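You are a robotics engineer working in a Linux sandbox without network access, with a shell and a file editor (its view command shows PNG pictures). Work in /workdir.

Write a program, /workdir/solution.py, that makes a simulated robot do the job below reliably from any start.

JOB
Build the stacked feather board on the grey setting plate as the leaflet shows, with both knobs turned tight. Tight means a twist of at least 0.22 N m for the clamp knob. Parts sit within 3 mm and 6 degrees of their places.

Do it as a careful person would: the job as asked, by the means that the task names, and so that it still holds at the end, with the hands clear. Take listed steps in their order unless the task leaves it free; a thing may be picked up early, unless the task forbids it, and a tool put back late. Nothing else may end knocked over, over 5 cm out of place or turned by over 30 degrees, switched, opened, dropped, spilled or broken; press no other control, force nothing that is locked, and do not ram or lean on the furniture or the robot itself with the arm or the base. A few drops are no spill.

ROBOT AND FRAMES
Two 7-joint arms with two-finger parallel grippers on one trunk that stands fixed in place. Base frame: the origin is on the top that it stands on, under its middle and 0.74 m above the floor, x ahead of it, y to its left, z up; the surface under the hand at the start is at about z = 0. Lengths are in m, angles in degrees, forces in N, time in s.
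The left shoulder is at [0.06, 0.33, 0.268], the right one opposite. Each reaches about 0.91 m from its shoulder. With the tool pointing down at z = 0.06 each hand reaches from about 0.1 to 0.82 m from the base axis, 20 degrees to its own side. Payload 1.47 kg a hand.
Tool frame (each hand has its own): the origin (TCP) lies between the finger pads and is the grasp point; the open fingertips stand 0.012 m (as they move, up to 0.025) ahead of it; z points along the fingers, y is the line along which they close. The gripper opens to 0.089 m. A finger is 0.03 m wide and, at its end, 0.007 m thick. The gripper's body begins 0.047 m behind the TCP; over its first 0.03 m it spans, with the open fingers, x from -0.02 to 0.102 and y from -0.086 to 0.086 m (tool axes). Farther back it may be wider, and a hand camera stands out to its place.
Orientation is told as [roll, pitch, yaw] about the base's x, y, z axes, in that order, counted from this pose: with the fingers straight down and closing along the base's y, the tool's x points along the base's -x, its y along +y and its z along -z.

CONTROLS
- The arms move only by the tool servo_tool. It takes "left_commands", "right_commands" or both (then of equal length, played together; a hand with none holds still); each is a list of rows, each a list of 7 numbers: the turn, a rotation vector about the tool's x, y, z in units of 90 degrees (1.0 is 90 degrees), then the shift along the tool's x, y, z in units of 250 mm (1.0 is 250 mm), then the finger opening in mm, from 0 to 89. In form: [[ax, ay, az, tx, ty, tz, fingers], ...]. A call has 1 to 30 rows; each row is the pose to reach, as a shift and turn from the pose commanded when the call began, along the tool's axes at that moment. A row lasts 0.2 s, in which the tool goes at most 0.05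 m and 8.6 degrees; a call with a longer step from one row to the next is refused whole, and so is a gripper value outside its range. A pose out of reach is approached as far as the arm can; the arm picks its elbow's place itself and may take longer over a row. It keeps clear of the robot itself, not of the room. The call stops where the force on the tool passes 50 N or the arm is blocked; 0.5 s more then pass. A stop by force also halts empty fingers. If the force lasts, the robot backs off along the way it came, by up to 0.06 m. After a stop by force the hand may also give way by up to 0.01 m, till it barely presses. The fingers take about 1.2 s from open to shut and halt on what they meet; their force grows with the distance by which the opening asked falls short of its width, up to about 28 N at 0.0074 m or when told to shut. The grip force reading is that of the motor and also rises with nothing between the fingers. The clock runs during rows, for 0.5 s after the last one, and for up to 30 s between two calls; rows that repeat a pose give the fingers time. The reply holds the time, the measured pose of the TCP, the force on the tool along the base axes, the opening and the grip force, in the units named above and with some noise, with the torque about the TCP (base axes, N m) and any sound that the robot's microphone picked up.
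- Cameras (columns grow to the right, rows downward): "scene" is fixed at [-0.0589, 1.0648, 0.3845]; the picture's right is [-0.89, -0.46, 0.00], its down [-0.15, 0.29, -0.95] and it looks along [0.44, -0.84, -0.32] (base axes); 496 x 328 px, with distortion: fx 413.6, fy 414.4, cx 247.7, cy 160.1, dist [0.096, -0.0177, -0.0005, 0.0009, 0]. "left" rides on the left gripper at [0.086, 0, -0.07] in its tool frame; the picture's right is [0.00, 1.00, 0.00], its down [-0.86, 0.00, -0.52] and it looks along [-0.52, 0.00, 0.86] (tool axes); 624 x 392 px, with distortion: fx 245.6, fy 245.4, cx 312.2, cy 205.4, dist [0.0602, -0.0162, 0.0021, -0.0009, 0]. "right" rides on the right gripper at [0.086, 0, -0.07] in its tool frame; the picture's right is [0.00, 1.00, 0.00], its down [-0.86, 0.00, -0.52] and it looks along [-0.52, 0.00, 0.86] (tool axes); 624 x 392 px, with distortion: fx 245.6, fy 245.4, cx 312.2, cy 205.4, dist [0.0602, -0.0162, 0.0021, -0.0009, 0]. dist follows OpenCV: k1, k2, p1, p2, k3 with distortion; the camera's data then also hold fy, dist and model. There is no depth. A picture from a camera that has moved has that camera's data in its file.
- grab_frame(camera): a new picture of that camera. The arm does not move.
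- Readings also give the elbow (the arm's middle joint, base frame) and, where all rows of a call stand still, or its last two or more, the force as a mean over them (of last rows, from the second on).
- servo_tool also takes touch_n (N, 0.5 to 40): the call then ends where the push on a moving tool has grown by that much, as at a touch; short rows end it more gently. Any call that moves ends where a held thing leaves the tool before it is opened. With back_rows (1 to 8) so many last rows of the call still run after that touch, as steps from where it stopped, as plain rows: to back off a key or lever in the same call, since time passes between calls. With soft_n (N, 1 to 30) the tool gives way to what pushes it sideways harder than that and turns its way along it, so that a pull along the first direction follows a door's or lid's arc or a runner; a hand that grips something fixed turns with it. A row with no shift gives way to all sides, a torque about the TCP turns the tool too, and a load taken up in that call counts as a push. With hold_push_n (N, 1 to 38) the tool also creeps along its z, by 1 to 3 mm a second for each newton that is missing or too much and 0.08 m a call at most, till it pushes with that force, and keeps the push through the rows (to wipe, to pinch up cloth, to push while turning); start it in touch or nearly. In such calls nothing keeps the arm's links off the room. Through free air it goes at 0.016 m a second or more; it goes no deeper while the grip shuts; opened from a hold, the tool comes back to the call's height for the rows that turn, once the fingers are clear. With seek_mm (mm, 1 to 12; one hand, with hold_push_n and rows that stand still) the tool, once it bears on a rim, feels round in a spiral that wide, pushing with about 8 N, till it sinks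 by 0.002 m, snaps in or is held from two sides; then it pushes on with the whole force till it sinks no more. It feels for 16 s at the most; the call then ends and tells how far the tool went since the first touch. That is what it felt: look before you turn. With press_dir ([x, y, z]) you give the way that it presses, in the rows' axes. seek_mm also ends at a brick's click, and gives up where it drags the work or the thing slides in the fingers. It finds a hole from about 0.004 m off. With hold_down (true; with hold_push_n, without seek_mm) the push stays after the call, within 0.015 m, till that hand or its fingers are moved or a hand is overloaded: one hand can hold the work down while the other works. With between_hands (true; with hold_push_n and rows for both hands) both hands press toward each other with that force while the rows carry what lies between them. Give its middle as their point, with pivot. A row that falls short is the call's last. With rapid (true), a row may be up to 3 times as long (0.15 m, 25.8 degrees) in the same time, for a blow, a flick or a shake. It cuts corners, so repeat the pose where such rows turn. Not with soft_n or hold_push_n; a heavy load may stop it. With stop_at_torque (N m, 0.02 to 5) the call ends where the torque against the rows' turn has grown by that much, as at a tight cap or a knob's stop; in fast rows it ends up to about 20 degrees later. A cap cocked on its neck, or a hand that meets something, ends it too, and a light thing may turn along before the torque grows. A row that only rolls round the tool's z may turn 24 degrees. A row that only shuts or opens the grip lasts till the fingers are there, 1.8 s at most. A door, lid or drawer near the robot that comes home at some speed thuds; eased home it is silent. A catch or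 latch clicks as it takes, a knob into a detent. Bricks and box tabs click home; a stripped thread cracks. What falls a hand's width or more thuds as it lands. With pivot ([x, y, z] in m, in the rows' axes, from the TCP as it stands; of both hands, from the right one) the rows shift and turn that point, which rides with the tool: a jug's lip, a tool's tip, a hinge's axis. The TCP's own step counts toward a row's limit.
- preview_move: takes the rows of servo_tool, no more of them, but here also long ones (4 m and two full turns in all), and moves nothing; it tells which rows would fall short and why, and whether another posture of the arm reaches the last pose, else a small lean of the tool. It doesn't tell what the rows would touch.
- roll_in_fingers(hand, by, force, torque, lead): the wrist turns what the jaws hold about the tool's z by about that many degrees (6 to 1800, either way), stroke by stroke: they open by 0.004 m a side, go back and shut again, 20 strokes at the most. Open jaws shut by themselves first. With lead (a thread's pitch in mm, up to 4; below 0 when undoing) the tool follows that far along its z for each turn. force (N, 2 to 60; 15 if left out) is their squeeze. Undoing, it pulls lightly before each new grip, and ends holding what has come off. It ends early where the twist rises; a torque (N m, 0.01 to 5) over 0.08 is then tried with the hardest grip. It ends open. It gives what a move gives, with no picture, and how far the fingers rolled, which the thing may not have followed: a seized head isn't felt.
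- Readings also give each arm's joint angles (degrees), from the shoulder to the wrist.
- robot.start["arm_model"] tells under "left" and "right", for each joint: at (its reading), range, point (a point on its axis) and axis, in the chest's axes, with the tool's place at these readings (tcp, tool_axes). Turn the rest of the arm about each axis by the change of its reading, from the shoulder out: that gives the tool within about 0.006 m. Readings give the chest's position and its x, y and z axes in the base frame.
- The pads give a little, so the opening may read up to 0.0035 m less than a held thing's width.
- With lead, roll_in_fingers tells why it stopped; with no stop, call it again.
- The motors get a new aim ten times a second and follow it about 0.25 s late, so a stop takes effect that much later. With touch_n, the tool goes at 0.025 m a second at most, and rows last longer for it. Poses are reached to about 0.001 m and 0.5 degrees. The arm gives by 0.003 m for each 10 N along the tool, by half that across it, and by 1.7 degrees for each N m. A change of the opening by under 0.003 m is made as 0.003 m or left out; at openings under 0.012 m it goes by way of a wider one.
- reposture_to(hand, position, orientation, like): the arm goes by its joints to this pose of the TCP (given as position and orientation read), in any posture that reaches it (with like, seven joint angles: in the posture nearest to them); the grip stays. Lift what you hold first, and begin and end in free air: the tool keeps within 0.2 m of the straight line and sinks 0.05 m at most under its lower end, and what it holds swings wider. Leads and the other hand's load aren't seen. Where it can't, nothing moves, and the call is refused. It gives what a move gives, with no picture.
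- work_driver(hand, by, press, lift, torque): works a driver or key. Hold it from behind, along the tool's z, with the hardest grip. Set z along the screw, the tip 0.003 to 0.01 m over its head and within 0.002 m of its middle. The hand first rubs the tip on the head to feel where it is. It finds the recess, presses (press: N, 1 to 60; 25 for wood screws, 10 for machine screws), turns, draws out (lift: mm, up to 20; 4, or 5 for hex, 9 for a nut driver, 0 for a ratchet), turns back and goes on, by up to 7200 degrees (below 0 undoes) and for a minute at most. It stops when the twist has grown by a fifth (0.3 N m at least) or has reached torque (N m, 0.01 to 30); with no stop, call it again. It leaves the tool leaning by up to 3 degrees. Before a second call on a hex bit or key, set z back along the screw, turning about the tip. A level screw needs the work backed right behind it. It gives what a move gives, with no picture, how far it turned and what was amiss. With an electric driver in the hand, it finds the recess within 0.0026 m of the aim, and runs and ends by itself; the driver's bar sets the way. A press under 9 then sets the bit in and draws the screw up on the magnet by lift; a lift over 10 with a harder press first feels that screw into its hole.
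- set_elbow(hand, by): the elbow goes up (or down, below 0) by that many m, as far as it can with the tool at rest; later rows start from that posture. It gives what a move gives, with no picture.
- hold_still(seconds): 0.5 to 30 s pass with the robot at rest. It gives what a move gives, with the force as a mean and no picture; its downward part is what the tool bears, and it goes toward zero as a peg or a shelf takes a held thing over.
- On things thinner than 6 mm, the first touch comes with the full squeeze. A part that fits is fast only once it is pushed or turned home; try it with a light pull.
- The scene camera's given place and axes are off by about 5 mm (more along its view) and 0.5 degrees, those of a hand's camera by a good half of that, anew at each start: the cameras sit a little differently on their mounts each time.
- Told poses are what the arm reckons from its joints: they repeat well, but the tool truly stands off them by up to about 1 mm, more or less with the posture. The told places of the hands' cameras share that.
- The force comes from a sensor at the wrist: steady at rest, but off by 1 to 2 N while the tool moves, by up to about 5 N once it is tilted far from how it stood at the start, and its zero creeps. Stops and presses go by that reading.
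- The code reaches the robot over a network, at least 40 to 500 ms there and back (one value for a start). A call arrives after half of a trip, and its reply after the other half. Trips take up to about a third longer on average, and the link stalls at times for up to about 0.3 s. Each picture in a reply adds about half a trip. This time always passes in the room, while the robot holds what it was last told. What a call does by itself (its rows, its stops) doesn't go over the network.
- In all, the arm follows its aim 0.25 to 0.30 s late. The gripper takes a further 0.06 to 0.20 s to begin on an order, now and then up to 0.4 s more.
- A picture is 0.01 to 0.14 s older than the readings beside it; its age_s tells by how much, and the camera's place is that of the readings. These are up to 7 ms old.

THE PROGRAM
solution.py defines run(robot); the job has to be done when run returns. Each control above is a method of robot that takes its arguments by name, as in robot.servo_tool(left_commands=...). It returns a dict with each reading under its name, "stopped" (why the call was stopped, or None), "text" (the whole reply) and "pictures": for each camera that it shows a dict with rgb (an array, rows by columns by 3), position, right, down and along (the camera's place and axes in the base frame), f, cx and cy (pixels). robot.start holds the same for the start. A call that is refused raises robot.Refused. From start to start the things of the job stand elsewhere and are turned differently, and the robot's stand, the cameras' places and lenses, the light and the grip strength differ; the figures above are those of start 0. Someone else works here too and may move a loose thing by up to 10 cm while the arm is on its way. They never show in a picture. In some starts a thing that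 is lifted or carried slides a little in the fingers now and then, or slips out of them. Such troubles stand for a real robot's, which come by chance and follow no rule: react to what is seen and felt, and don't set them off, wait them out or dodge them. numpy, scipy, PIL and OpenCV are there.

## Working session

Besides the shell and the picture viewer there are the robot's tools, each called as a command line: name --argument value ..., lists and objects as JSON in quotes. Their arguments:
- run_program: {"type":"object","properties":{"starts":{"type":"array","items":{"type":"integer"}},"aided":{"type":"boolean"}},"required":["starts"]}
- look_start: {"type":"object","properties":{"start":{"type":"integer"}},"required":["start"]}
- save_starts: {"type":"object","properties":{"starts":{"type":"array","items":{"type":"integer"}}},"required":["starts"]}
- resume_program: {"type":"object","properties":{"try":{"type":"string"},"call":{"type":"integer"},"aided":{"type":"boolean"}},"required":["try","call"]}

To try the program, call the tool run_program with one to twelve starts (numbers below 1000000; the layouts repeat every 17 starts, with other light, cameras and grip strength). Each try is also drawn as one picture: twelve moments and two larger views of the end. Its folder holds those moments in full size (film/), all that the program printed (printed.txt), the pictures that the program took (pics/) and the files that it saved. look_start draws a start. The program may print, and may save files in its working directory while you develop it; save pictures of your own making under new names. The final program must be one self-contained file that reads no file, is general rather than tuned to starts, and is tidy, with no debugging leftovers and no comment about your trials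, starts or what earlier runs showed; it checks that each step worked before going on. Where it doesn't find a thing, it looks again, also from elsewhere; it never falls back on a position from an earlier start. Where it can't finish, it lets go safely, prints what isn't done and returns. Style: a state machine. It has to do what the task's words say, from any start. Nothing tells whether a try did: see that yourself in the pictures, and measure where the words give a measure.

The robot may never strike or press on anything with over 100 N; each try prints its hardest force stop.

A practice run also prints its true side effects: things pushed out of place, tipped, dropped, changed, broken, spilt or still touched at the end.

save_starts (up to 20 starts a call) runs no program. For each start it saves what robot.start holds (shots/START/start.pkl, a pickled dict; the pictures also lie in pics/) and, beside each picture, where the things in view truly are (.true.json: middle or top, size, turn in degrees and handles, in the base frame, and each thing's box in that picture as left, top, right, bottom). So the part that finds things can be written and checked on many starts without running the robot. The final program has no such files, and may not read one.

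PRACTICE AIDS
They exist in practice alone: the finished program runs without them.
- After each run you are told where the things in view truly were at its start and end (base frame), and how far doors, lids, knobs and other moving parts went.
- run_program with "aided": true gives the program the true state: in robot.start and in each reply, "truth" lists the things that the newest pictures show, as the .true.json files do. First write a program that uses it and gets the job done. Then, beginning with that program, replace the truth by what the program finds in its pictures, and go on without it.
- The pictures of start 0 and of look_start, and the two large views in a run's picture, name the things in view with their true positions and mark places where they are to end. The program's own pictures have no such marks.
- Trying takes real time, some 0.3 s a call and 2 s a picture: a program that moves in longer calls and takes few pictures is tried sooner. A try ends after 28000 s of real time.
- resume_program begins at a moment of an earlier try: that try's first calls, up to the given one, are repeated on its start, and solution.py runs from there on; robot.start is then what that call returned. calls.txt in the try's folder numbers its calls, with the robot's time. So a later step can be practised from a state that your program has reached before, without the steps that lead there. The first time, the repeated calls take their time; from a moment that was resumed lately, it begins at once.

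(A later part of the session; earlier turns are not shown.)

View /workdir/v/scenes1.png

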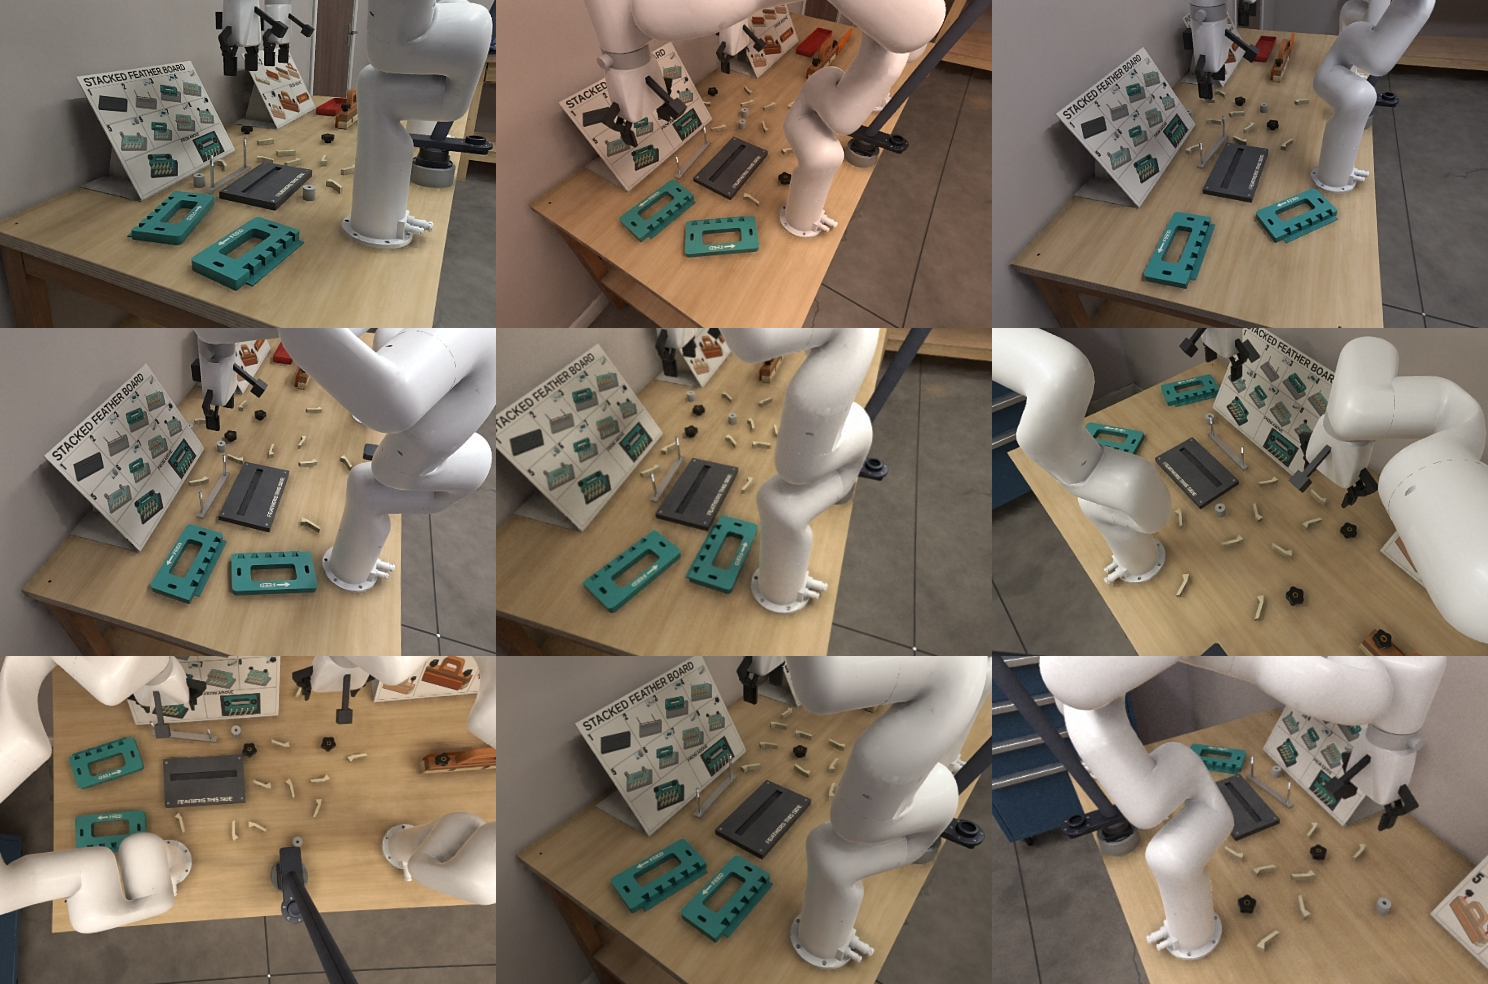

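View /workdir/v/scenes2.png

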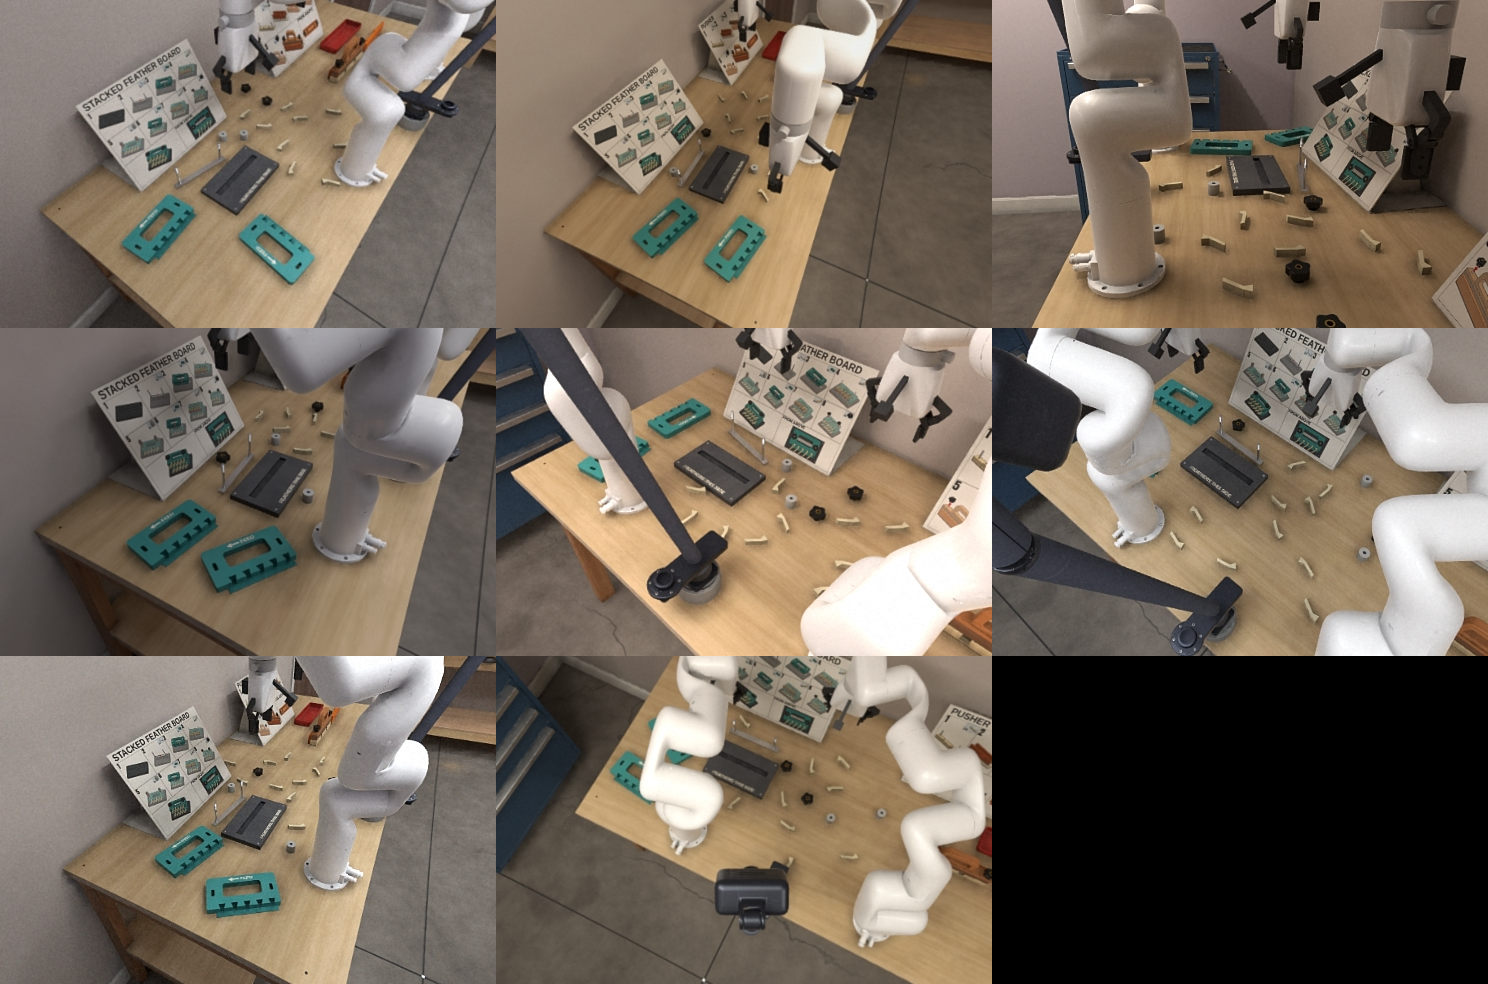

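look_start --start 6

```text
t: 0.0
left_position: [0.3866, 0.2542, 0.3057]
left_orientation: [0.0, -0.1, 0.0]
left_ft_force: [0.0, 0.0, 0.0]
left_moment: [0.0, 0.0, 0.0]
left_opening: 0.0889
left_finger_force: 0.1
left_joint angles: [80.4, -48.0, -46.1, 128.4, -32.5, 89.2, -134.0]
left_elbow: [0.065, 0.5268, 0.4909]
right_position: [0.3824, -0.0849, 0.326]
right_orientation: [0.0, 0.2, -0.2]
right_ft_force: [0.0, 0.0, 0.0]
right_moment: [0.0, 0.0, 0.0]
right_opening: 0.0889
right_finger_force: 0.0
right_joint angles: [45.6, -14.4, -7.4, 115.7, -1.8, 78.8, -141.0]
right_elbow: [0.0492, -0.3511, 0.565]
chest position: [0.0001, -0.0001, 0.268]
chest axes: [[1.0, 0.0, 0.0], [0.0, 1.0, 0.0], [0.0, 0.0, 1.0]]
pictures: runs/002_start6/pics/000_scene.png, runs/002_start6/pics/000_right.png, runs/002_start6/pics/000_left.png
```

View /workdir/runs/002_start6/pics/000_scene.png

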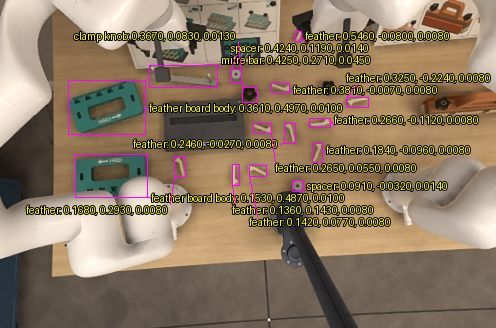

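```bash
cd /workdir; mkdir -p dev; cat > dev/base.py <<'EOF'
import numpy as np, cv2, pickle, time
from scipy.spatial.transform import Rotation as Rot
R0=np.diag([-1.,1,-1])
def rpy(r,p,y): return Rot.from_euler('xyz',[r,p,y],degrees=True).as_matrix()@R0
class Bot:
    def __init__(s,robot):
        s.r=robot; s.last=robot.start; s.open={'left':88.8,'right':88.8}; s.n=0
    def pose(s,h):
        return np.array(s.last[h+'_position'],float), rpy(*s.last[h+'_orientation'])
    def move(s,h,p,R=None,g=None,step=0.045,rstep=8.,hold=0,**kw):
        p=np.array(p,float)
        for it in range(6):
            p0,Ra=s.pose(h)
            Rb=Ra if R is None else R
            if g is not None: s.open[h]=g
            rv=Rot.from_matrix(Ra.T@Rb).as_rotvec(); d=Ra.T@(p-p0)
            n=int(max(1,np.ceil(np.linalg.norm(d)/step),np.ceil(np.degrees(np.linalg.norm(rv))/rstep)))
            rows=[list(rv*k/n/(np.pi/2))+list(d*k/n/0.25)+[s.open[h]] for k in range(1,min(n,30)+1)]
            rows+= [rows[-1]]*min(hold,30-len(rows))
            s.last=s.r.servo_tool(**{h+'_commands':[[float(v) for v in r] for r in rows]},**kw)
            if n<=30 or s.last['stopped']: break
        return s.last
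    def grab(s,c,name):
        r=s.r.grab_frame(camera=c)
        p=r['pictures'][c]
        pickle.dump(dict(pic=p,reply={k:v for k,v in r.items() if k!='pictures'},last={k:v for k,v in s.last.items() if k!='pictures'}),open(f'{name}.pkl','wb'))
        return r
EOF
cat dev/base.py > solution.py; cat >> solution.py <<'EOF'
def run(robot):
    b=Bot(robot)
    print(dir(robot))
    r=b.move('right',[0.40,-0.35,0.3]); print(r['text'], r.keys(), r['pictures'].keys())
    def look(name,cam,pitch,yaw=0):
        R=rpy(0,pitch,yaw); p=np.array(cam)-R@np.array([0.086,0,-0.07])
        r=b.move('left',p,R); print(name,p,r['left_position'],r['left_orientation'],r['stopped'],r['left_joint angles'])
        r=b.grab('left',name); return r
    r=look('leaf0',[0.42,0.22,0.32],-20); print(r['text'],r.keys())
    look('leaf1',[0.50,0.32,0.29],-20)
    look('leaf2',[0.50,0.12,0.29],-20)
    look('leaf3',[0.46,0.12,0.21],-20)
    look('leaf4',[0.46,0.32,0.21],-20)
    look('leaf5',[0.44,0.12,0.18],-10)
    b.move('left',[0.4,0.22,0.25])
    look('plate0',[0.31,0.22,0.3],31)
    look('plate1',[0.31,0.22,0.2],31)
    look('plate2',[0.22,0.22,0.15],0)
    look('f0',[0.31,0.053,0.2],31)
    look('f1',[0.339,0.053,0.15],31)
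    look('f2',[0.26,0.053,0.13],0)
    b.move('left',[0.35,0.22,0.25])
    look('b0',[0.433,0.463,0.2],31)
    look('b1',[0.28,0.51,0.2],31)
    look('b2',[0.30,0.51,0.15],31,-60)
EOF
```

```text
(no output)
```

run_program --starts '[0]' --aided true

```text
start 0: the program ran to its end; ended at 32 s after 33 calls; force stops 0; side effects: none; picture: runs/003_start0/film.png
truly, at the start (base frame, m): mitre bar middle [0.441, 0.225, 0.045], turned -91.0 degrees; feather board body middle [0.232, 0.51, 0.01], turned -99.0 degrees; feather middle [0.392, -0.022, 0.008], turned 152.0 degrees; feather middle [0.503, 0.154, 0.008], turned -108.0 degrees; feather middle [0.339, 0.053, 0.008], turned -179.0 degrees; feather middle [0.188, 0.163, 0.008], turned -107.0 degrees; feather board body middle [0.433, 0.463, 0.01], turned 103.0 degrees; feather middle [0.417, 0.066, 0.008], turned -73.0 degrees; feather middle [0.187, 0.038, 0.008], turned 179.0 degrees; feather middle [0.27, -0.006, 0.008], turned 37.0 degrees; feather middle [0.498, -0.102, 0.008], turned 166.0 degrees; spacer middle [0.224, 0.242, 0.014], turned -171.0 degrees; spacer middle [0.488, 0.292, 0.014], turned -143.0 degrees; clamp knob middle [0.324, -0.211, 0.013], turned 79.0 degrees; clamp knob middle [0.614, -0.189, 0.013], turned 53.0 degrees; feather board leaflet middle [0.644, 0.22, 0.133], turned -90.0 degrees
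truly, at the end (base frame, m): mitre bar middle [0.441, 0.225, 0.045], turned -91.0 degrees; feather board body middle [0.232, 0.51, 0.01], turned -99.0 degrees; feather middle [0.392, -0.022, 0.008], turned 152.0 degrees; feather middle [0.503, 0.154, 0.008], turned -108.0 degrees; feather middle [0.339, 0.053, 0.008], turned -179.0 degrees; feather board body middle [0.433, 0.463, 0.01], turned 103.0 degrees; feather middle [0.417, 0.066, 0.008], turned -73.0 degrees; feather middle [0.27, -0.006, 0.008], turned 37.0 degrees; feather middle [0.498, -0.102, 0.008], turned 166.0 degrees; spacer middle [0.488, 0.292, 0.014], turned -143.0 degrees; clamp knob middle [0.324, -0.211, 0.013], turned 79.0 degrees; clamp knob middle [0.614, -0.189, 0.013], turned 53.0 degrees; handle knob middle [0.33, -0.423, 0.076], turned -90.0 degrees; pusher handle middle [0.33, -0.52, 0.092], turned -90.0 degrees; riser middle [0.33, -0.52, 0.041], turned -90.0 degrees; leg middle [0.348, -0.52, 0.022], turned 90.0 degrees
 'left_orientation', 'left_ft_force', 'left_moment', 'left_opening', 'left_finger_force', 'left_joint angles', 'left_elbow', 'right_position', 'right_orientation', 'right_ft_force', 'right_moment', 'right_opening', 'right_finger_force', 'right_joint angles', 'right_elbow', "right joints allow a turn about the tool's z of", 'chest position', 'chest axes', 'truth', 'pictures']) dict_keys([])
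leaf0 [0.52475498 0.22       0.28363525] [0.5245, 0.2208, 0.284] [0.1, -19.6, 0.2] None [85.6, -30.8, -59.9, 125.7, -41.9, 58.3, -135.5]
taken dict_keys(['stopped', 'text', 'taken', 'truth', 'pictures'])
leaf1 [0.60475498 0.32       0.25363525] [0.6054, 0.3188, 0.2536] [-0.2, -20.4, -0.3] None [97.0, -30.1, -85.6, 117.0, -42.9, 50.8, -150.0]
leaf2 [0.60475498 0.12       0.25363525] [0.6057, 0.1191, 0.2533] [0.0, -20.1, 0.2] None [137.9, -26.3, -103.8, 106.3, -44.0, 55.6, -129.1]
leaf3 [0.56475498 0.12       0.17363525] [0.564, 0.1208, 0.1735] [0.3, -20.0, -0.3] None [135.5, -24.1, -105.9, 120.9, -49.3, 43.3, -121.4]
leaf4 [0.56475498 0.32       0.17363525] [0.5645, 0.3204, 0.1741] [-0.1, -20.1, 0.0] None [91.9, -28.2, -87.8, 131.3, -49.2, 38.0, -144.1]
leaf5 [0.53684884 0.12       0.1259972 ] [0.5378, 0.1202, 0.1259] [0.2, -9.6, 0.3] None [140.9, -30.6, -110.5, 119.8, -46.0, 48.8, -123.1]
plate0 [0.34766372 0.22       0.19570501] [0.3476, 0.2193, 0.196] [0.2, 31.2, -0.1] None [103.9, -32.8, -79.1, 125.6, -15.1, 90.1, -141.6]
plate1 [0.34766372 0.22       0.09570501] [0.3476, 0.2199, 0.0952] [0.2, 31.3, -0.1] None [117.1, -34.8, -98.1, 132.4, -21.8, 75.3, -141.7]
plate2 [0.306 0.22  0.08 ] [0.3059, 0.2199, 0.0797] [-0.2, -0.2, 0.2] None [73.6, -38.8, -57.6, 165.1, -45.3, 47.8, -123.1]
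f0 [0.34766372 0.053      0.09570501] [0.3482, 0.0525, 0.0958] [0.0, 30.9, -0.1] None [154.8, -36.7, -113.9, 118.4, -13.2, 70.6, -129.6]
f1 [0.37666372 0.053      0.04570501] [0.3765, 0.0535, 0.0455] [0.0, 31.1, -0.1] None [161.5, -44.1, -122.5, 113.6, -18.6, 67.9, -130.2]
f2 [0.346 0.053 0.06 ] [0.3458, 0.0528, 0.061] [-0.3, -0.2, 0.2] None [150.0, -14.9, -107.8, 142.9, -25.1, 34.7, -117.3]
b0 [0.47066372 0.463      0.09570501] [0.4702, 0.465, 0.0964] [0.3, 31.4, 0.2] None [112.7, -52.9, -109.9, 100.1, -44.3, 98.0, -162.2]
b1 [0.31766372 0.51       0.09570501] [0.3172, 0.5082, 0.0952] [0.3, 30.7, 0.0] None [74.1, -43.5, -92.9, 131.6, -46.1, 89.5, -167.9]
b2 [0.31883186 0.47738226 0.04570501] [0.3185, 0.4853, 0.0626] [0.2, 30.9, -40.6] None [86.9, -115.5, -74.9, 141.5, -92.9, 149.8, -175.1]
```

```bash
cd /workdir; ls runs/003_start0 runs/003_start0/*/ | head -100; head -c 2500 runs/003_start0/printed.txt; cat runs/003_start0/calls.txt | head -20
```

```text
runs/003_start0:
b0.pkl
b1.pkl
b2.pkl
calls.txt
f0.pkl
f1.pkl
f2.pkl
film
film.png
leaf0.pkl
leaf1.pkl
leaf2.pkl
leaf3.pkl
leaf4.pkl
leaf5.pkl
pics
plate0.pkl
plate1.pkl
plate2.pkl
printed.txt
solution.py

runs/003_start0/film/:
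00_0s.png
01_5s.png
02_5s.png
03_10s.png
04_10s.png
05_16s.png
06_16s.png
07_22s.png
08_22s.png
09_28s.png
10_28s.png
11_32s.png

runs/003_start0/pics/:
000_left.json
000_left.png
000_right.json
000_right.png
000_scene.json
000_scene.png
003_left.json
003_left.png
005_left.json
005_left.png
008_left.json
008_left.png
010_left.json
010_left.png
012_left.json
012_left.png
015_left.json
015_left.png
019_left.json
019_left.png
021_left.json
021_left.png
023_left.json
023_left.png
025_left.json
025_left.png
028_left.json
028_left.png
030_left.json
030_left.png
034_left.json
034_left.png
036_left.json
036_left.png
038_left.json
038_left.png
['Refused', '__class__', '__delattr__', '__dict__', '__dir__', '__doc__', '__eq__', '__firstlineno__', '__format__', '__ge__', '__getattr__', '__getattribute__', '__getstate__', '__gt__', '__hash__', '__init__', '__init_subclass__', '__le__', '__lt__', '__module__', '__ne__', '__new__', '__reduce__', '__reduce_ex__', '__repr__', '__setattr__', '__sizeof__', '__static_attributes__', '__str__', '__subclasshook__', '__weakref__', '_answer', '_n', 'start']
t: 2.2
left_position: [0.4043, 0.2254, 0.28]
left_orientation: [0.0, 0.0, 0.1]
left_ft_force: [0.1, -0.1, -0.1]
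left_moment: [0.02, 0.01, 0.0]
left_opening: 0.0888
left_finger_force: 0.1
left_joint angles: [81.4, -40.1, -49.5, 129.1, -29.8, 81.0, -135.2]
left_elbow: [0.0749, 0.497, 0.5142]
right_position: [0.3996, -0.3505, 0.2998]
right_orientation: [0.1, 0.0, 0.0]
right_ft_force: [-0.7, 0.1, 0.0]
right_moment: [-0.03, -0.1, 0.0]
right_opening: 0.0888
right_finger_force: 0.0
right_joint angles: [17.8, -28.6, -17.1, 130.7, -8.2, 76.9, -175.4]
right_elbow: [-0.027, -0.3741, 0.5491]
right joints allow a turn about the tool's z of: [360.0, 0.0]
chest position: [-0.0, 0.0001, 0.2679]
chest axes: [[1.0, -0.0001, 0.0], [0.0001, 1.0, 0.0], [0.0, 0.0, 1.0]] dict_keys(['stopped', 'text', 't', 'left_position', 'left_orientation', 'left_ft_force', 'left_moment', 'left_opening', 'left_finger_force', 'left_joint angles', 'left_elbow', 'right_position', 'right_orientation', 'right_ft_force', 'right_moment', 'right_opening', 'right_finger_force', 'right_joint angles', 'right_elbow', "right joints allow a turn about the tool's z of", 'chest position', 'chest axes', 'truth', 'pictures']) dict_keys([])
leaf0 [0.52475498 0.22       0.28363525] [0.5245, 0.2208, 0.284] [0.1, -19.6, 0.2] None [85.6, -30.8, -59.9, 125.7, -41.9, 58.3, -135.5]
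taken dict_keys(['stopped', 'text', 'taken', 'truth', 'pictures'])
leaf1 [0.60475498 0.32       0.25363525] [0.6054, 0.3188, 0.2536] [-0.2, -20.4, -0.3] None [97.0, -30.1, -85.6, 117.0, -42.9, 50.8, -150.0]
leaf2 [0.60475498 0.12       0.25363525] [0.6057, 0.1191, 0.2533] [0.0, -20.1, 0.2] None [137.9, -26.3, -103.8, 106.3, -44.0, 55.6, -129.1]
leaf3 [0.56475498 0.12       0.17363525] [0.564, 0.1208, 0.1735] [0.3, -20.0, -0.3] None [135.5, -24.1, -105.9, 120.9, -49.3, 43.3, -121.4]
leaf4 [0.56475498 0.32       0.17363525] [0.5645, 0.3204, 0.1741] [-0.1, -20.1, 0.0] None [91.9, -28.2, -87.8, 131.3, -49.2, 38.0, -144.1]
leaf5 [0.53684884 0.12       0.1259972 ] [0.5378, 0.1202, 0.1259] [0.2, -9.6,1 2.2 s servo_tool
2 3.5 s servo_tool
3 3.6 s grab_frame
4 5.0 s servo_tool
5 5.1 s grab_frame
6 6.9 s servo_tool
7 7.0 s grab_frame
8 8.2 s servo_tool
9 8.3 s grab_frame
10 10.1 s servo_tool
11 10.2 s grab_frame
12 11.9 s servo_tool
13 12.0 s grab_frame
14 13.8 s servo_tool
15 15.7 s servo_tool
16 15.8 s grab_frame
17 17.1 s servo_tool
18 17.2 s grab_frame
19 18.8 s servo_tool
20 18.9 s grab_frame
```

```bash
cd /workdir; cat > dev/show.py <<'EOF'
import sys,pickle,cv2,numpy as np
def load(f): return pickle.load(open(f,'rb'))
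if __name__=='__main__':
    d=sys.argv[1]
    for n in sys.argv[2:]:
        im=load(f'{d}/{n}.pkl')['pic']['rgb'][::-1,::-1,::-1]
        cv2.imwrite(f'/workdir/v/{n}.png',cv2.resize(im,None,fx=2.4,fy=2.4,interpolation=cv2.INTER_CUBIC))
EOF
python3 dev/show.py runs/003_start0 leaf0 leaf1 leaf2 leaf3 leaf4 leaf5 plate0 plate1 plate2 f0 f1 f2 b0 b1 b2
```

```text
(no output)
```

View /workdir/v/leaf0.png

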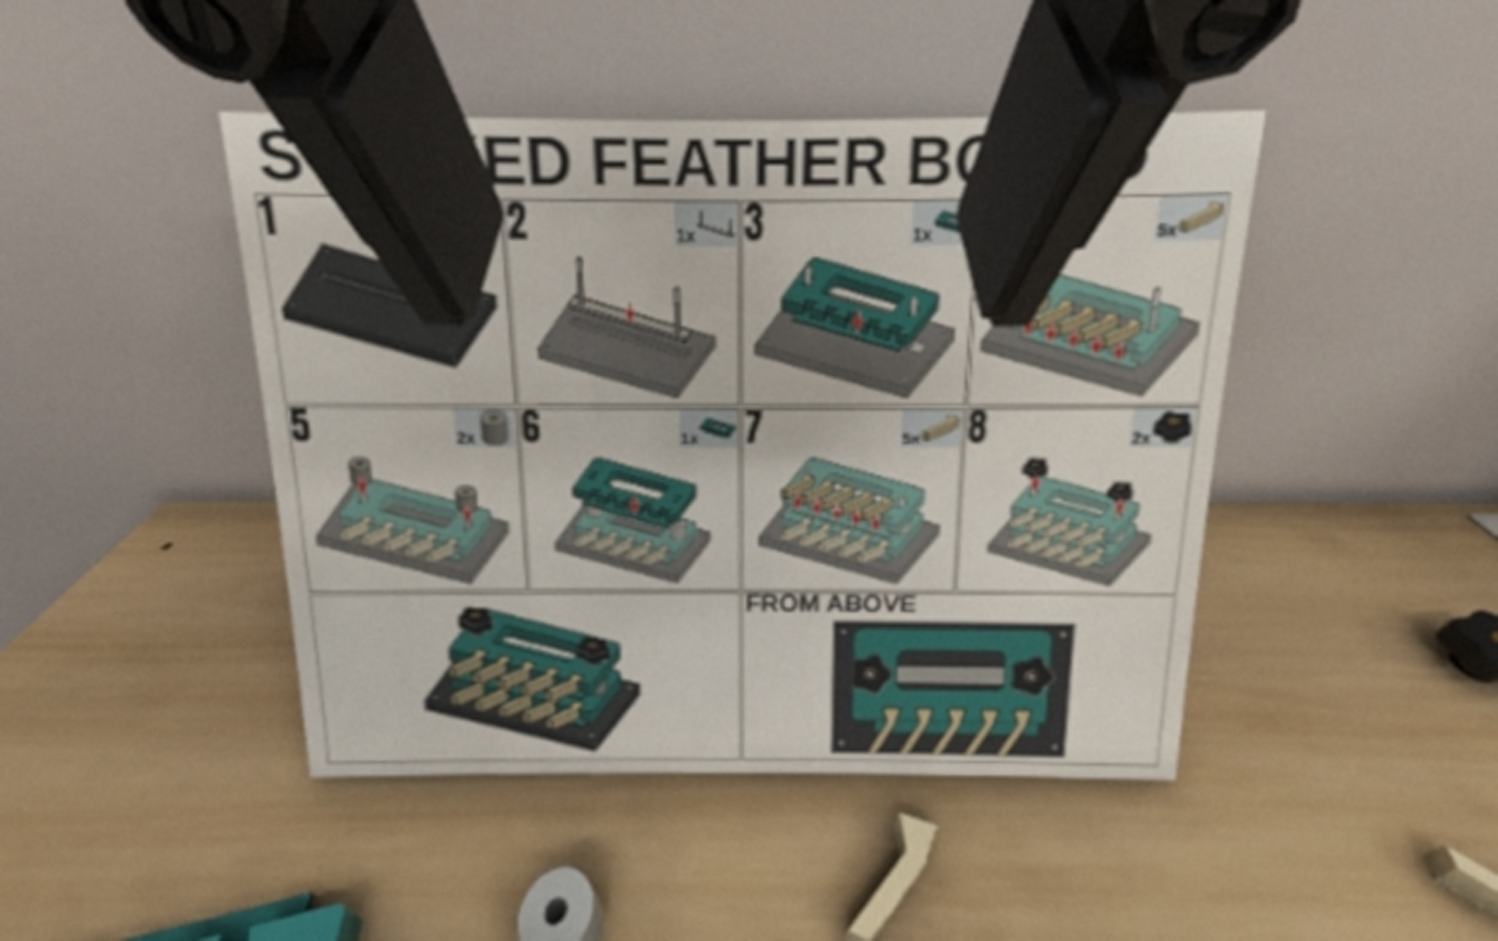

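View /workdir/v/leaf3.png

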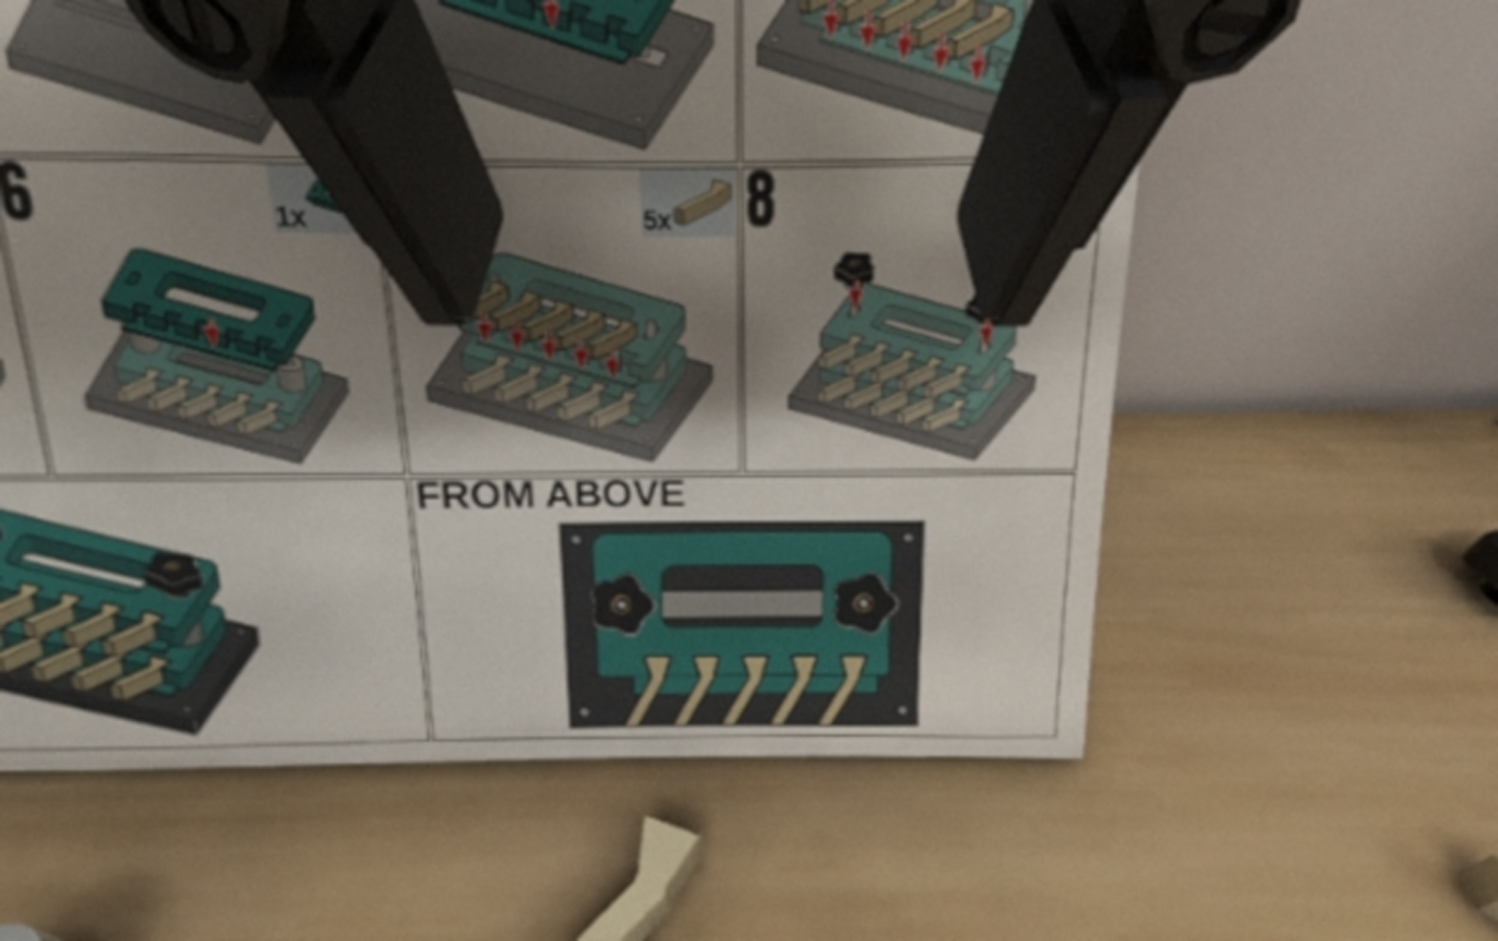

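View /workdir/v/plate1.png

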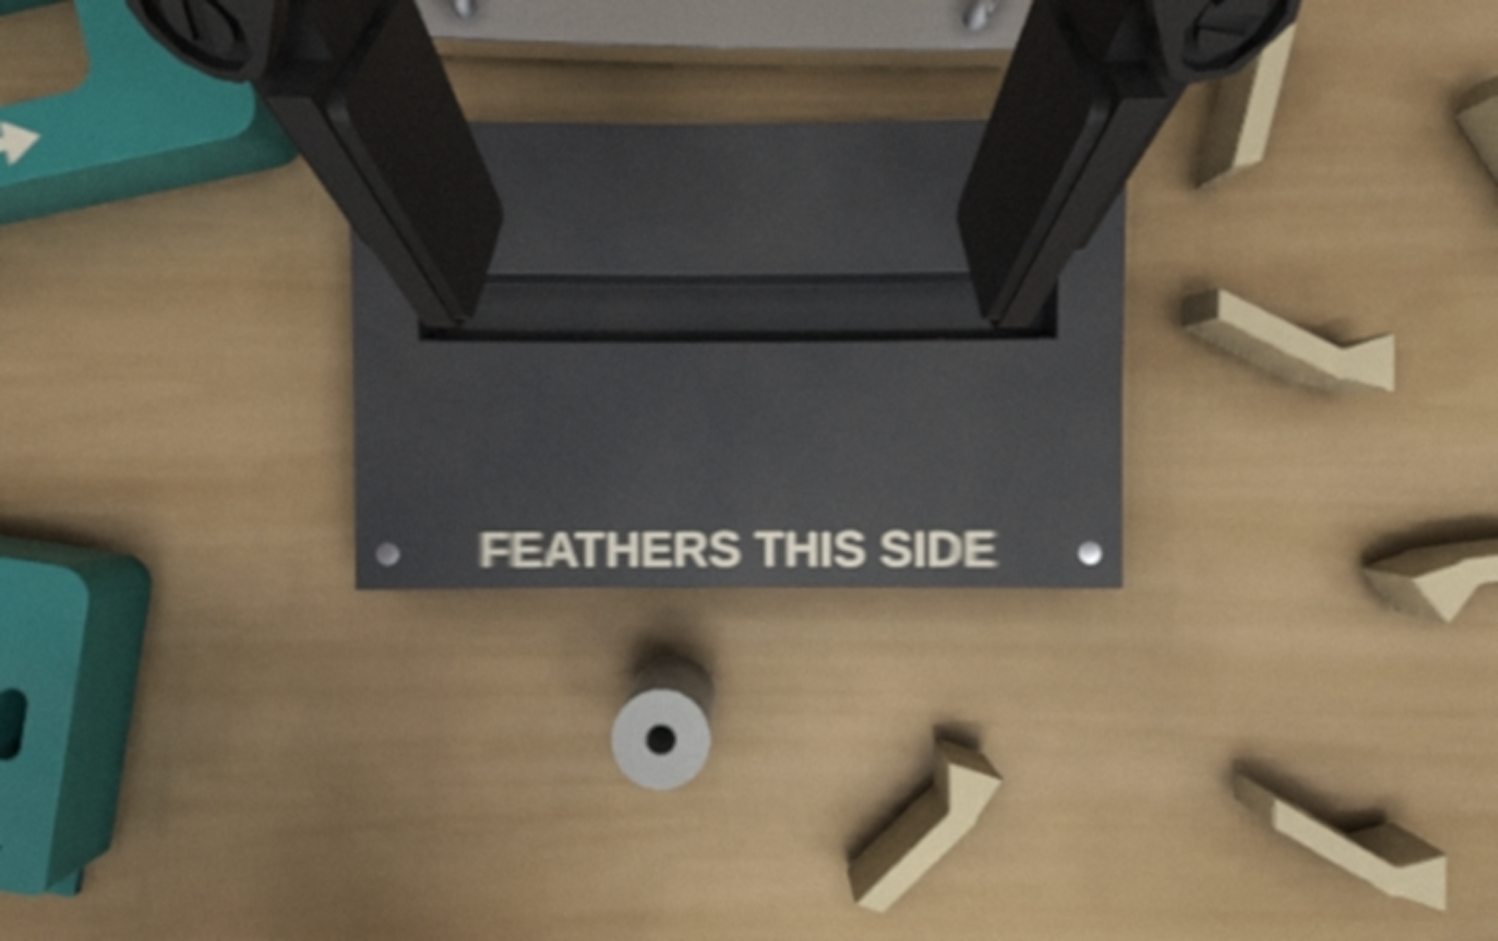

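View /workdir/v/b0.png

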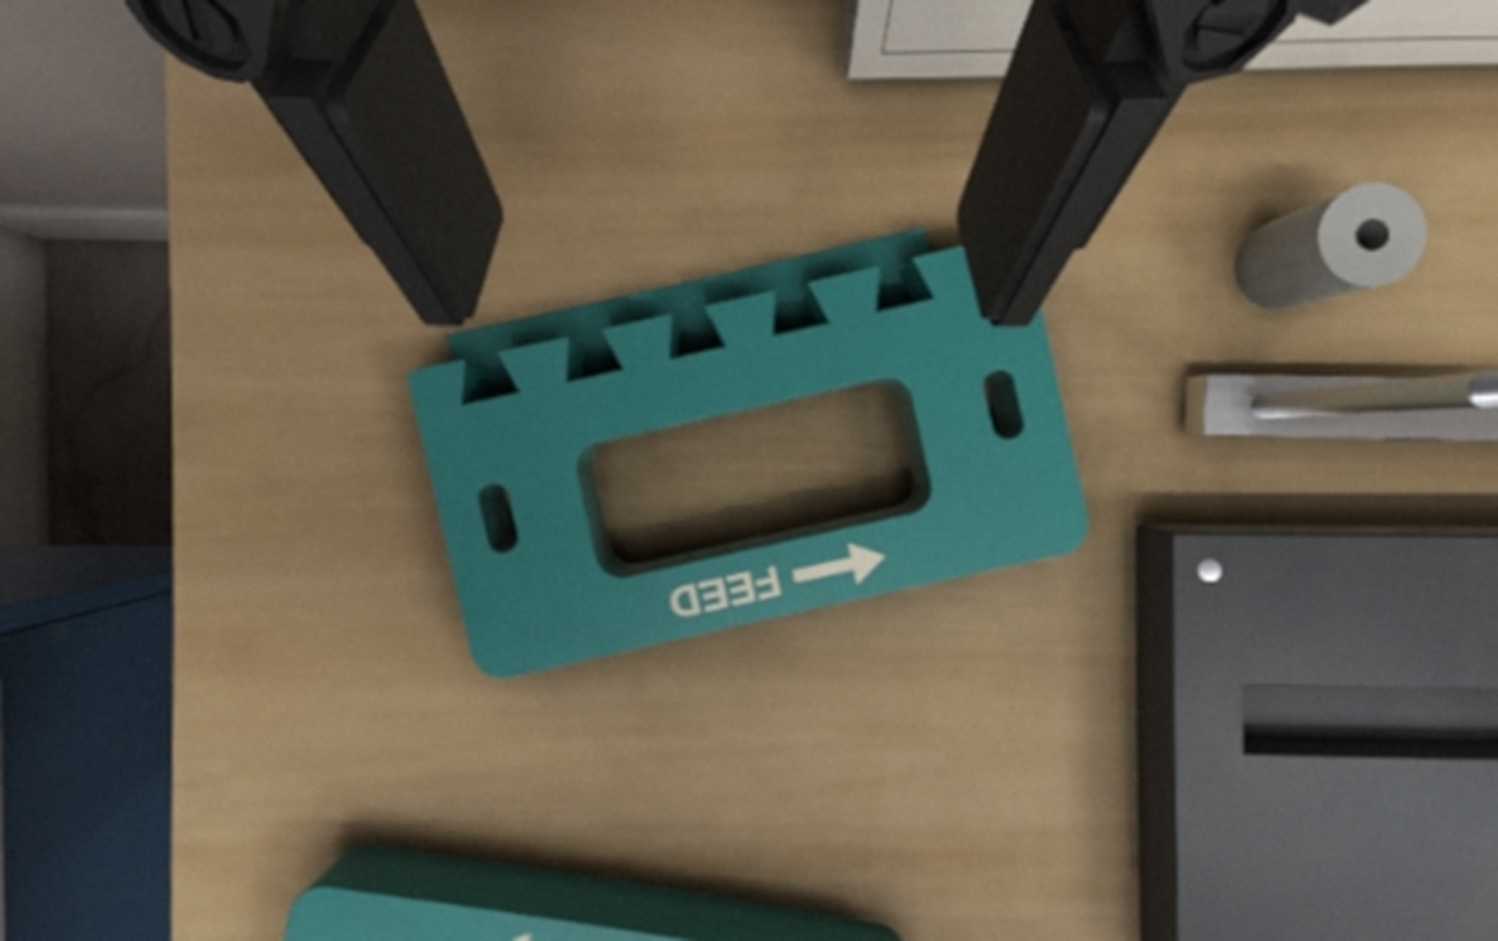

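View /workdir/v/f1.png

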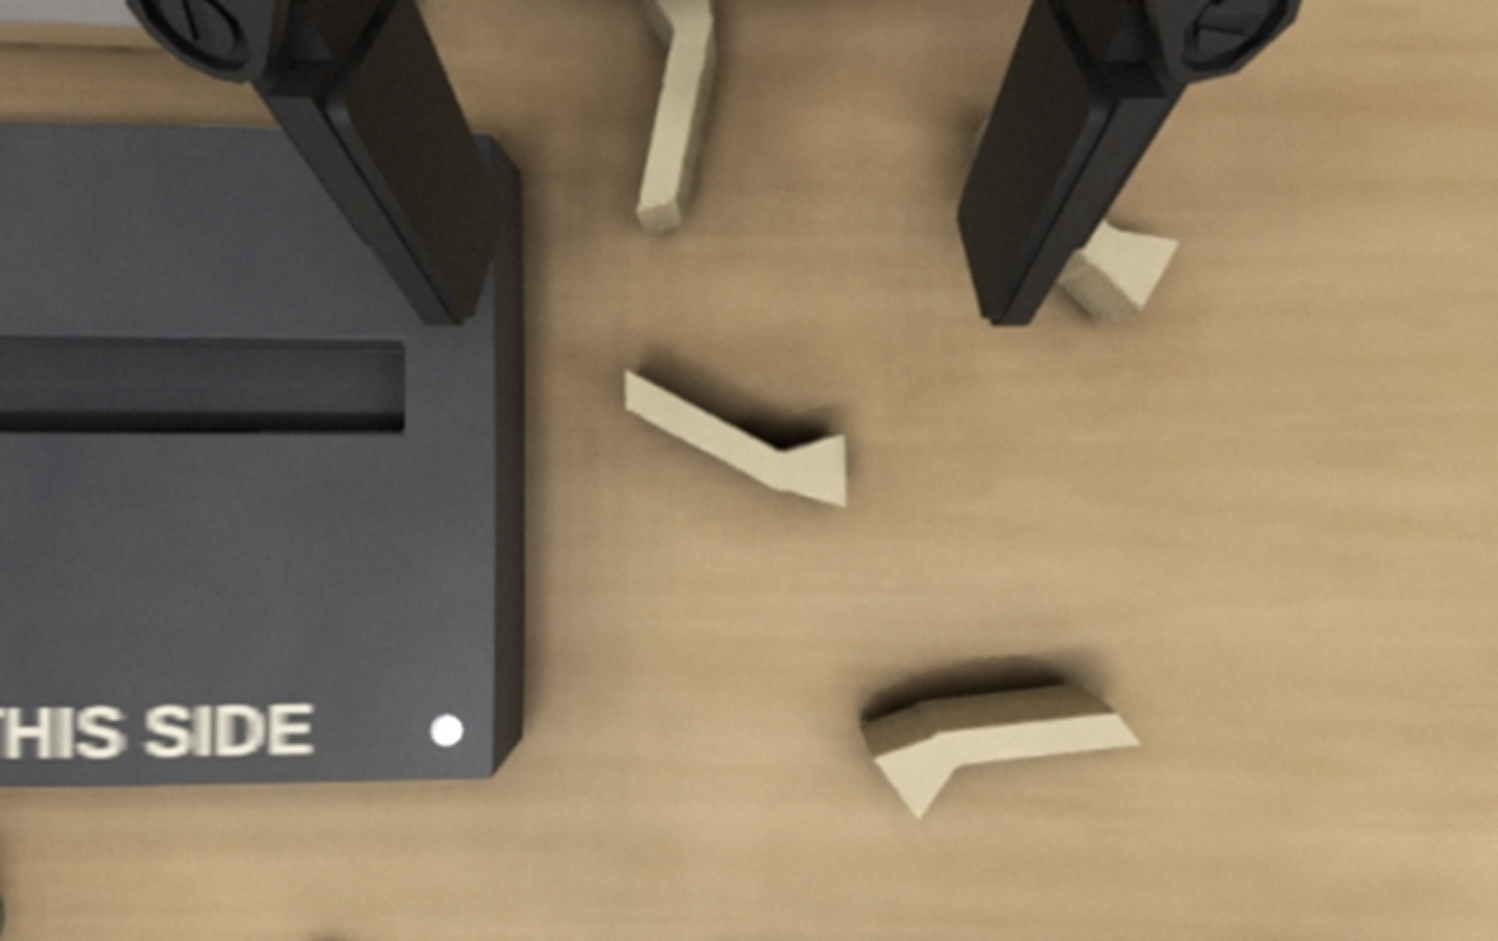

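```bash
cd /workdir; cat > dev/geo.py <<'EOF'
import numpy as np,cv2,pickle
def load(f): return pickle.load(open(f,'rb'))
def proj(p,P):
    P=np.asarray(P,float); d=P-p['position']
    z=d@p['along']; x=(d@p['right'])/z; y=(d@p['down'])/z
    k1,k2,p1,p2,k3=p['dist']; r2=x*x+y*y; k=1+k1*r2+k2*r2*r2+k3*r2**3
    xd=x*k+2*p1*x*y+p2*(r2+2*x*x); yd=y*k+p1*(r2+2*y*y)+2*p2*x*y
    return np.stack([p['f']*xd+p['cx'],p['fy']*yd+p['cy']],-1)
def ray(p,uv):
    K=np.array([[p['f'],0,p['cx']],[0,p['fy'],p['cy']],[0,0,1]])
    n=cv2.undistortPoints(np.asarray(uv,float).reshape(-1,1,2),K,np.array(p['dist'])).reshape(-1,2)
    return n[:,:1]*p['right']+n[:,1:]*p['down']+p['along']
def back(p,uv,z):
    r=ray(p,uv); return p['position']+r*((z-p['position'][2])/r[:,2:])
def rect(p,c,yaw,z,w,h,res,grid=0.01):
    # image right = local x, up = local y
    a=np.radians(yaw); ex=np.array([np.cos(a),np.sin(a),0]); ey=np.array([-np.sin(a),np.cos(a),0])
    nx,ny=int(w/res),int(h/res)
    X,Y=np.meshgrid((np.arange(nx)-nx/2)*res,-(np.arange(ny)-ny/2)*res)
    P=np.array([c[0],c[1],z])+X[...,None]*ex+Y[...,None]*ey
    uv=proj(p,P).astype(np.float32)
    im=cv2.remap(np.ascontiguousarray(p['rgb'][...,::-1]),uv[...,0],uv[...,1],cv2.INTER_CUBIC)
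    if grid:
        o=im.copy()
        for k in range(-40,41):
            x=int(round(nx/2+k*grid/res)); y=int(round(ny/2+k*grid/res))
            col=(0,0,255) if k==0 else (255,255,255) if k%5 else (0,255,255)
            cv2.line(o,(x,0),(x,ny),col,1); cv2.line(o,(0,y),(nx,y),col,1)
        im=cv2.addWeighted(im,0.7,o,0.3,0)
    return im
EOF
cd dev; python3 -c "
from geo import *
D='../runs/003_start0/'
p=load(D+'b0.pkl')['pic']
cv2.imwrite('../v/a.png',rect(p,(0.433,0.463),103,0.019,0.21,0.13,0.00014))
p=load(D+'f1.pkl')['pic']
cv2.imwrite('../v/b.png',rect(p,(0.339,0.053),-179,0.016,0.06,0.06,0.00006,0.005))
for t in load(D+'f1.pkl')['reply']['truth']: print(t)
"
```

```text
{'name': 'mitre bar', 'centre': [0.441, 0.225, 0.045], 'size': [0.19, 0.019, 0.089], 'yaw': -91.0, 'tilt': 0, 'foot_top_z': [0.0, 0.089]}
{'name': 'feather board body', 'centre': [0.232, 0.51, 0.01], 'size': [0.19, 0.11, 0.019], 'yaw': -99.0, 'tilt': 0, 'foot_top_z': [0.0, 0.019]}
{'name': 'feather', 'centre': [0.392, -0.022, 0.008], 'size': [0.032, 0.049, 0.016], 'yaw': 152.0, 'tilt': 0, 'foot_top_z': [0.0, 0.016]}
{'name': 'feather', 'centre': [0.503, 0.154, 0.008], 'size': [0.032, 0.049, 0.016], 'yaw': -108.0, 'tilt': 0, 'foot_top_z': [0.0, 0.016]}
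{'name': 'feather', 'centre': [0.339, 0.053, 0.008], 'size': [0.032, 0.049, 0.016], 'yaw': -179.0, 'tilt': 0, 'foot_top_z': [0.0, 0.016]}
{'name': 'feather', 'centre': [0.188, 0.163, 0.008], 'size': [0.032, 0.049, 0.016], 'yaw': -107.0, 'tilt': 0, 'foot_top_z': [0.0, 0.016]}
{'name': 'feather board body', 'centre': [0.433, 0.463, 0.01], 'size': [0.19, 0.11, 0.019], 'yaw': 103.0, 'tilt': 0, 'foot_top_z': [0.0, 0.019]}
{'name': 'feather', 'centre': [0.417, 0.066, 0.008], 'size': [0.032, 0.049, 0.016], 'yaw': -73.0, 'tilt': 0, 'foot_top_z': [0.0, 0.016]}
{'name': 'feather', 'centre': [0.187, 0.038, 0.008], 'size': [0.032, 0.049, 0.016], 'yaw': 179.0, 'tilt': 0, 'foot_top_z': [0.0, 0.016]}
{'name': 'feather', 'centre': [0.27, -0.006, 0.008], 'size': [0.032, 0.049, 0.016], 'yaw': 37.0, 'tilt': 0, 'foot_top_z': [0.0, 0.016]}
{'name': 'feather', 'centre': [0.498, -0.102, 0.008], 'size': [0.032, 0.049, 0.016], 'yaw': 166.0, 'tilt': 0, 'foot_top_z': [0.0, 0.016]}
{'name': 'spacer', 'centre': [0.224, 0.242, 0.014], 'size': [0.028, 0.028, 0.028], 'yaw': -171.0, 'tilt': 0, 'foot_top_z': [0.0, 0.028]}
{'name': 'spacer', 'centre': [0.488, 0.292, 0.014], 'size': [0.028, 0.028, 0.028], 'yaw': -143.0, 'tilt': 0, 'foot_top_z': [0.0, 0.028]}
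{'name': 'clamp knob', 'centre': [0.324, -0.211, 0.013], 'size': [0.04, 0.042, 0.025], 'yaw': 79.0, 'tilt': 0, 'foot_top_z': [0.0, 0.025]}
{'name': 'clamp knob', 'centre': [0.614, -0.189, 0.013], 'size': [0.04, 0.042, 0.025], 'yaw': 53.0, 'tilt': 0, 'foot_top_z': [0.0, 0.025]}
{'name': 'handle knob', 'centre': [0.33, -0.423, 0.076], 'size': [0.033, 0.034, 0.025], 'yaw': -90.0, 'tilt': 0, 'foot_top_z': [0.064, 0.089]}
```

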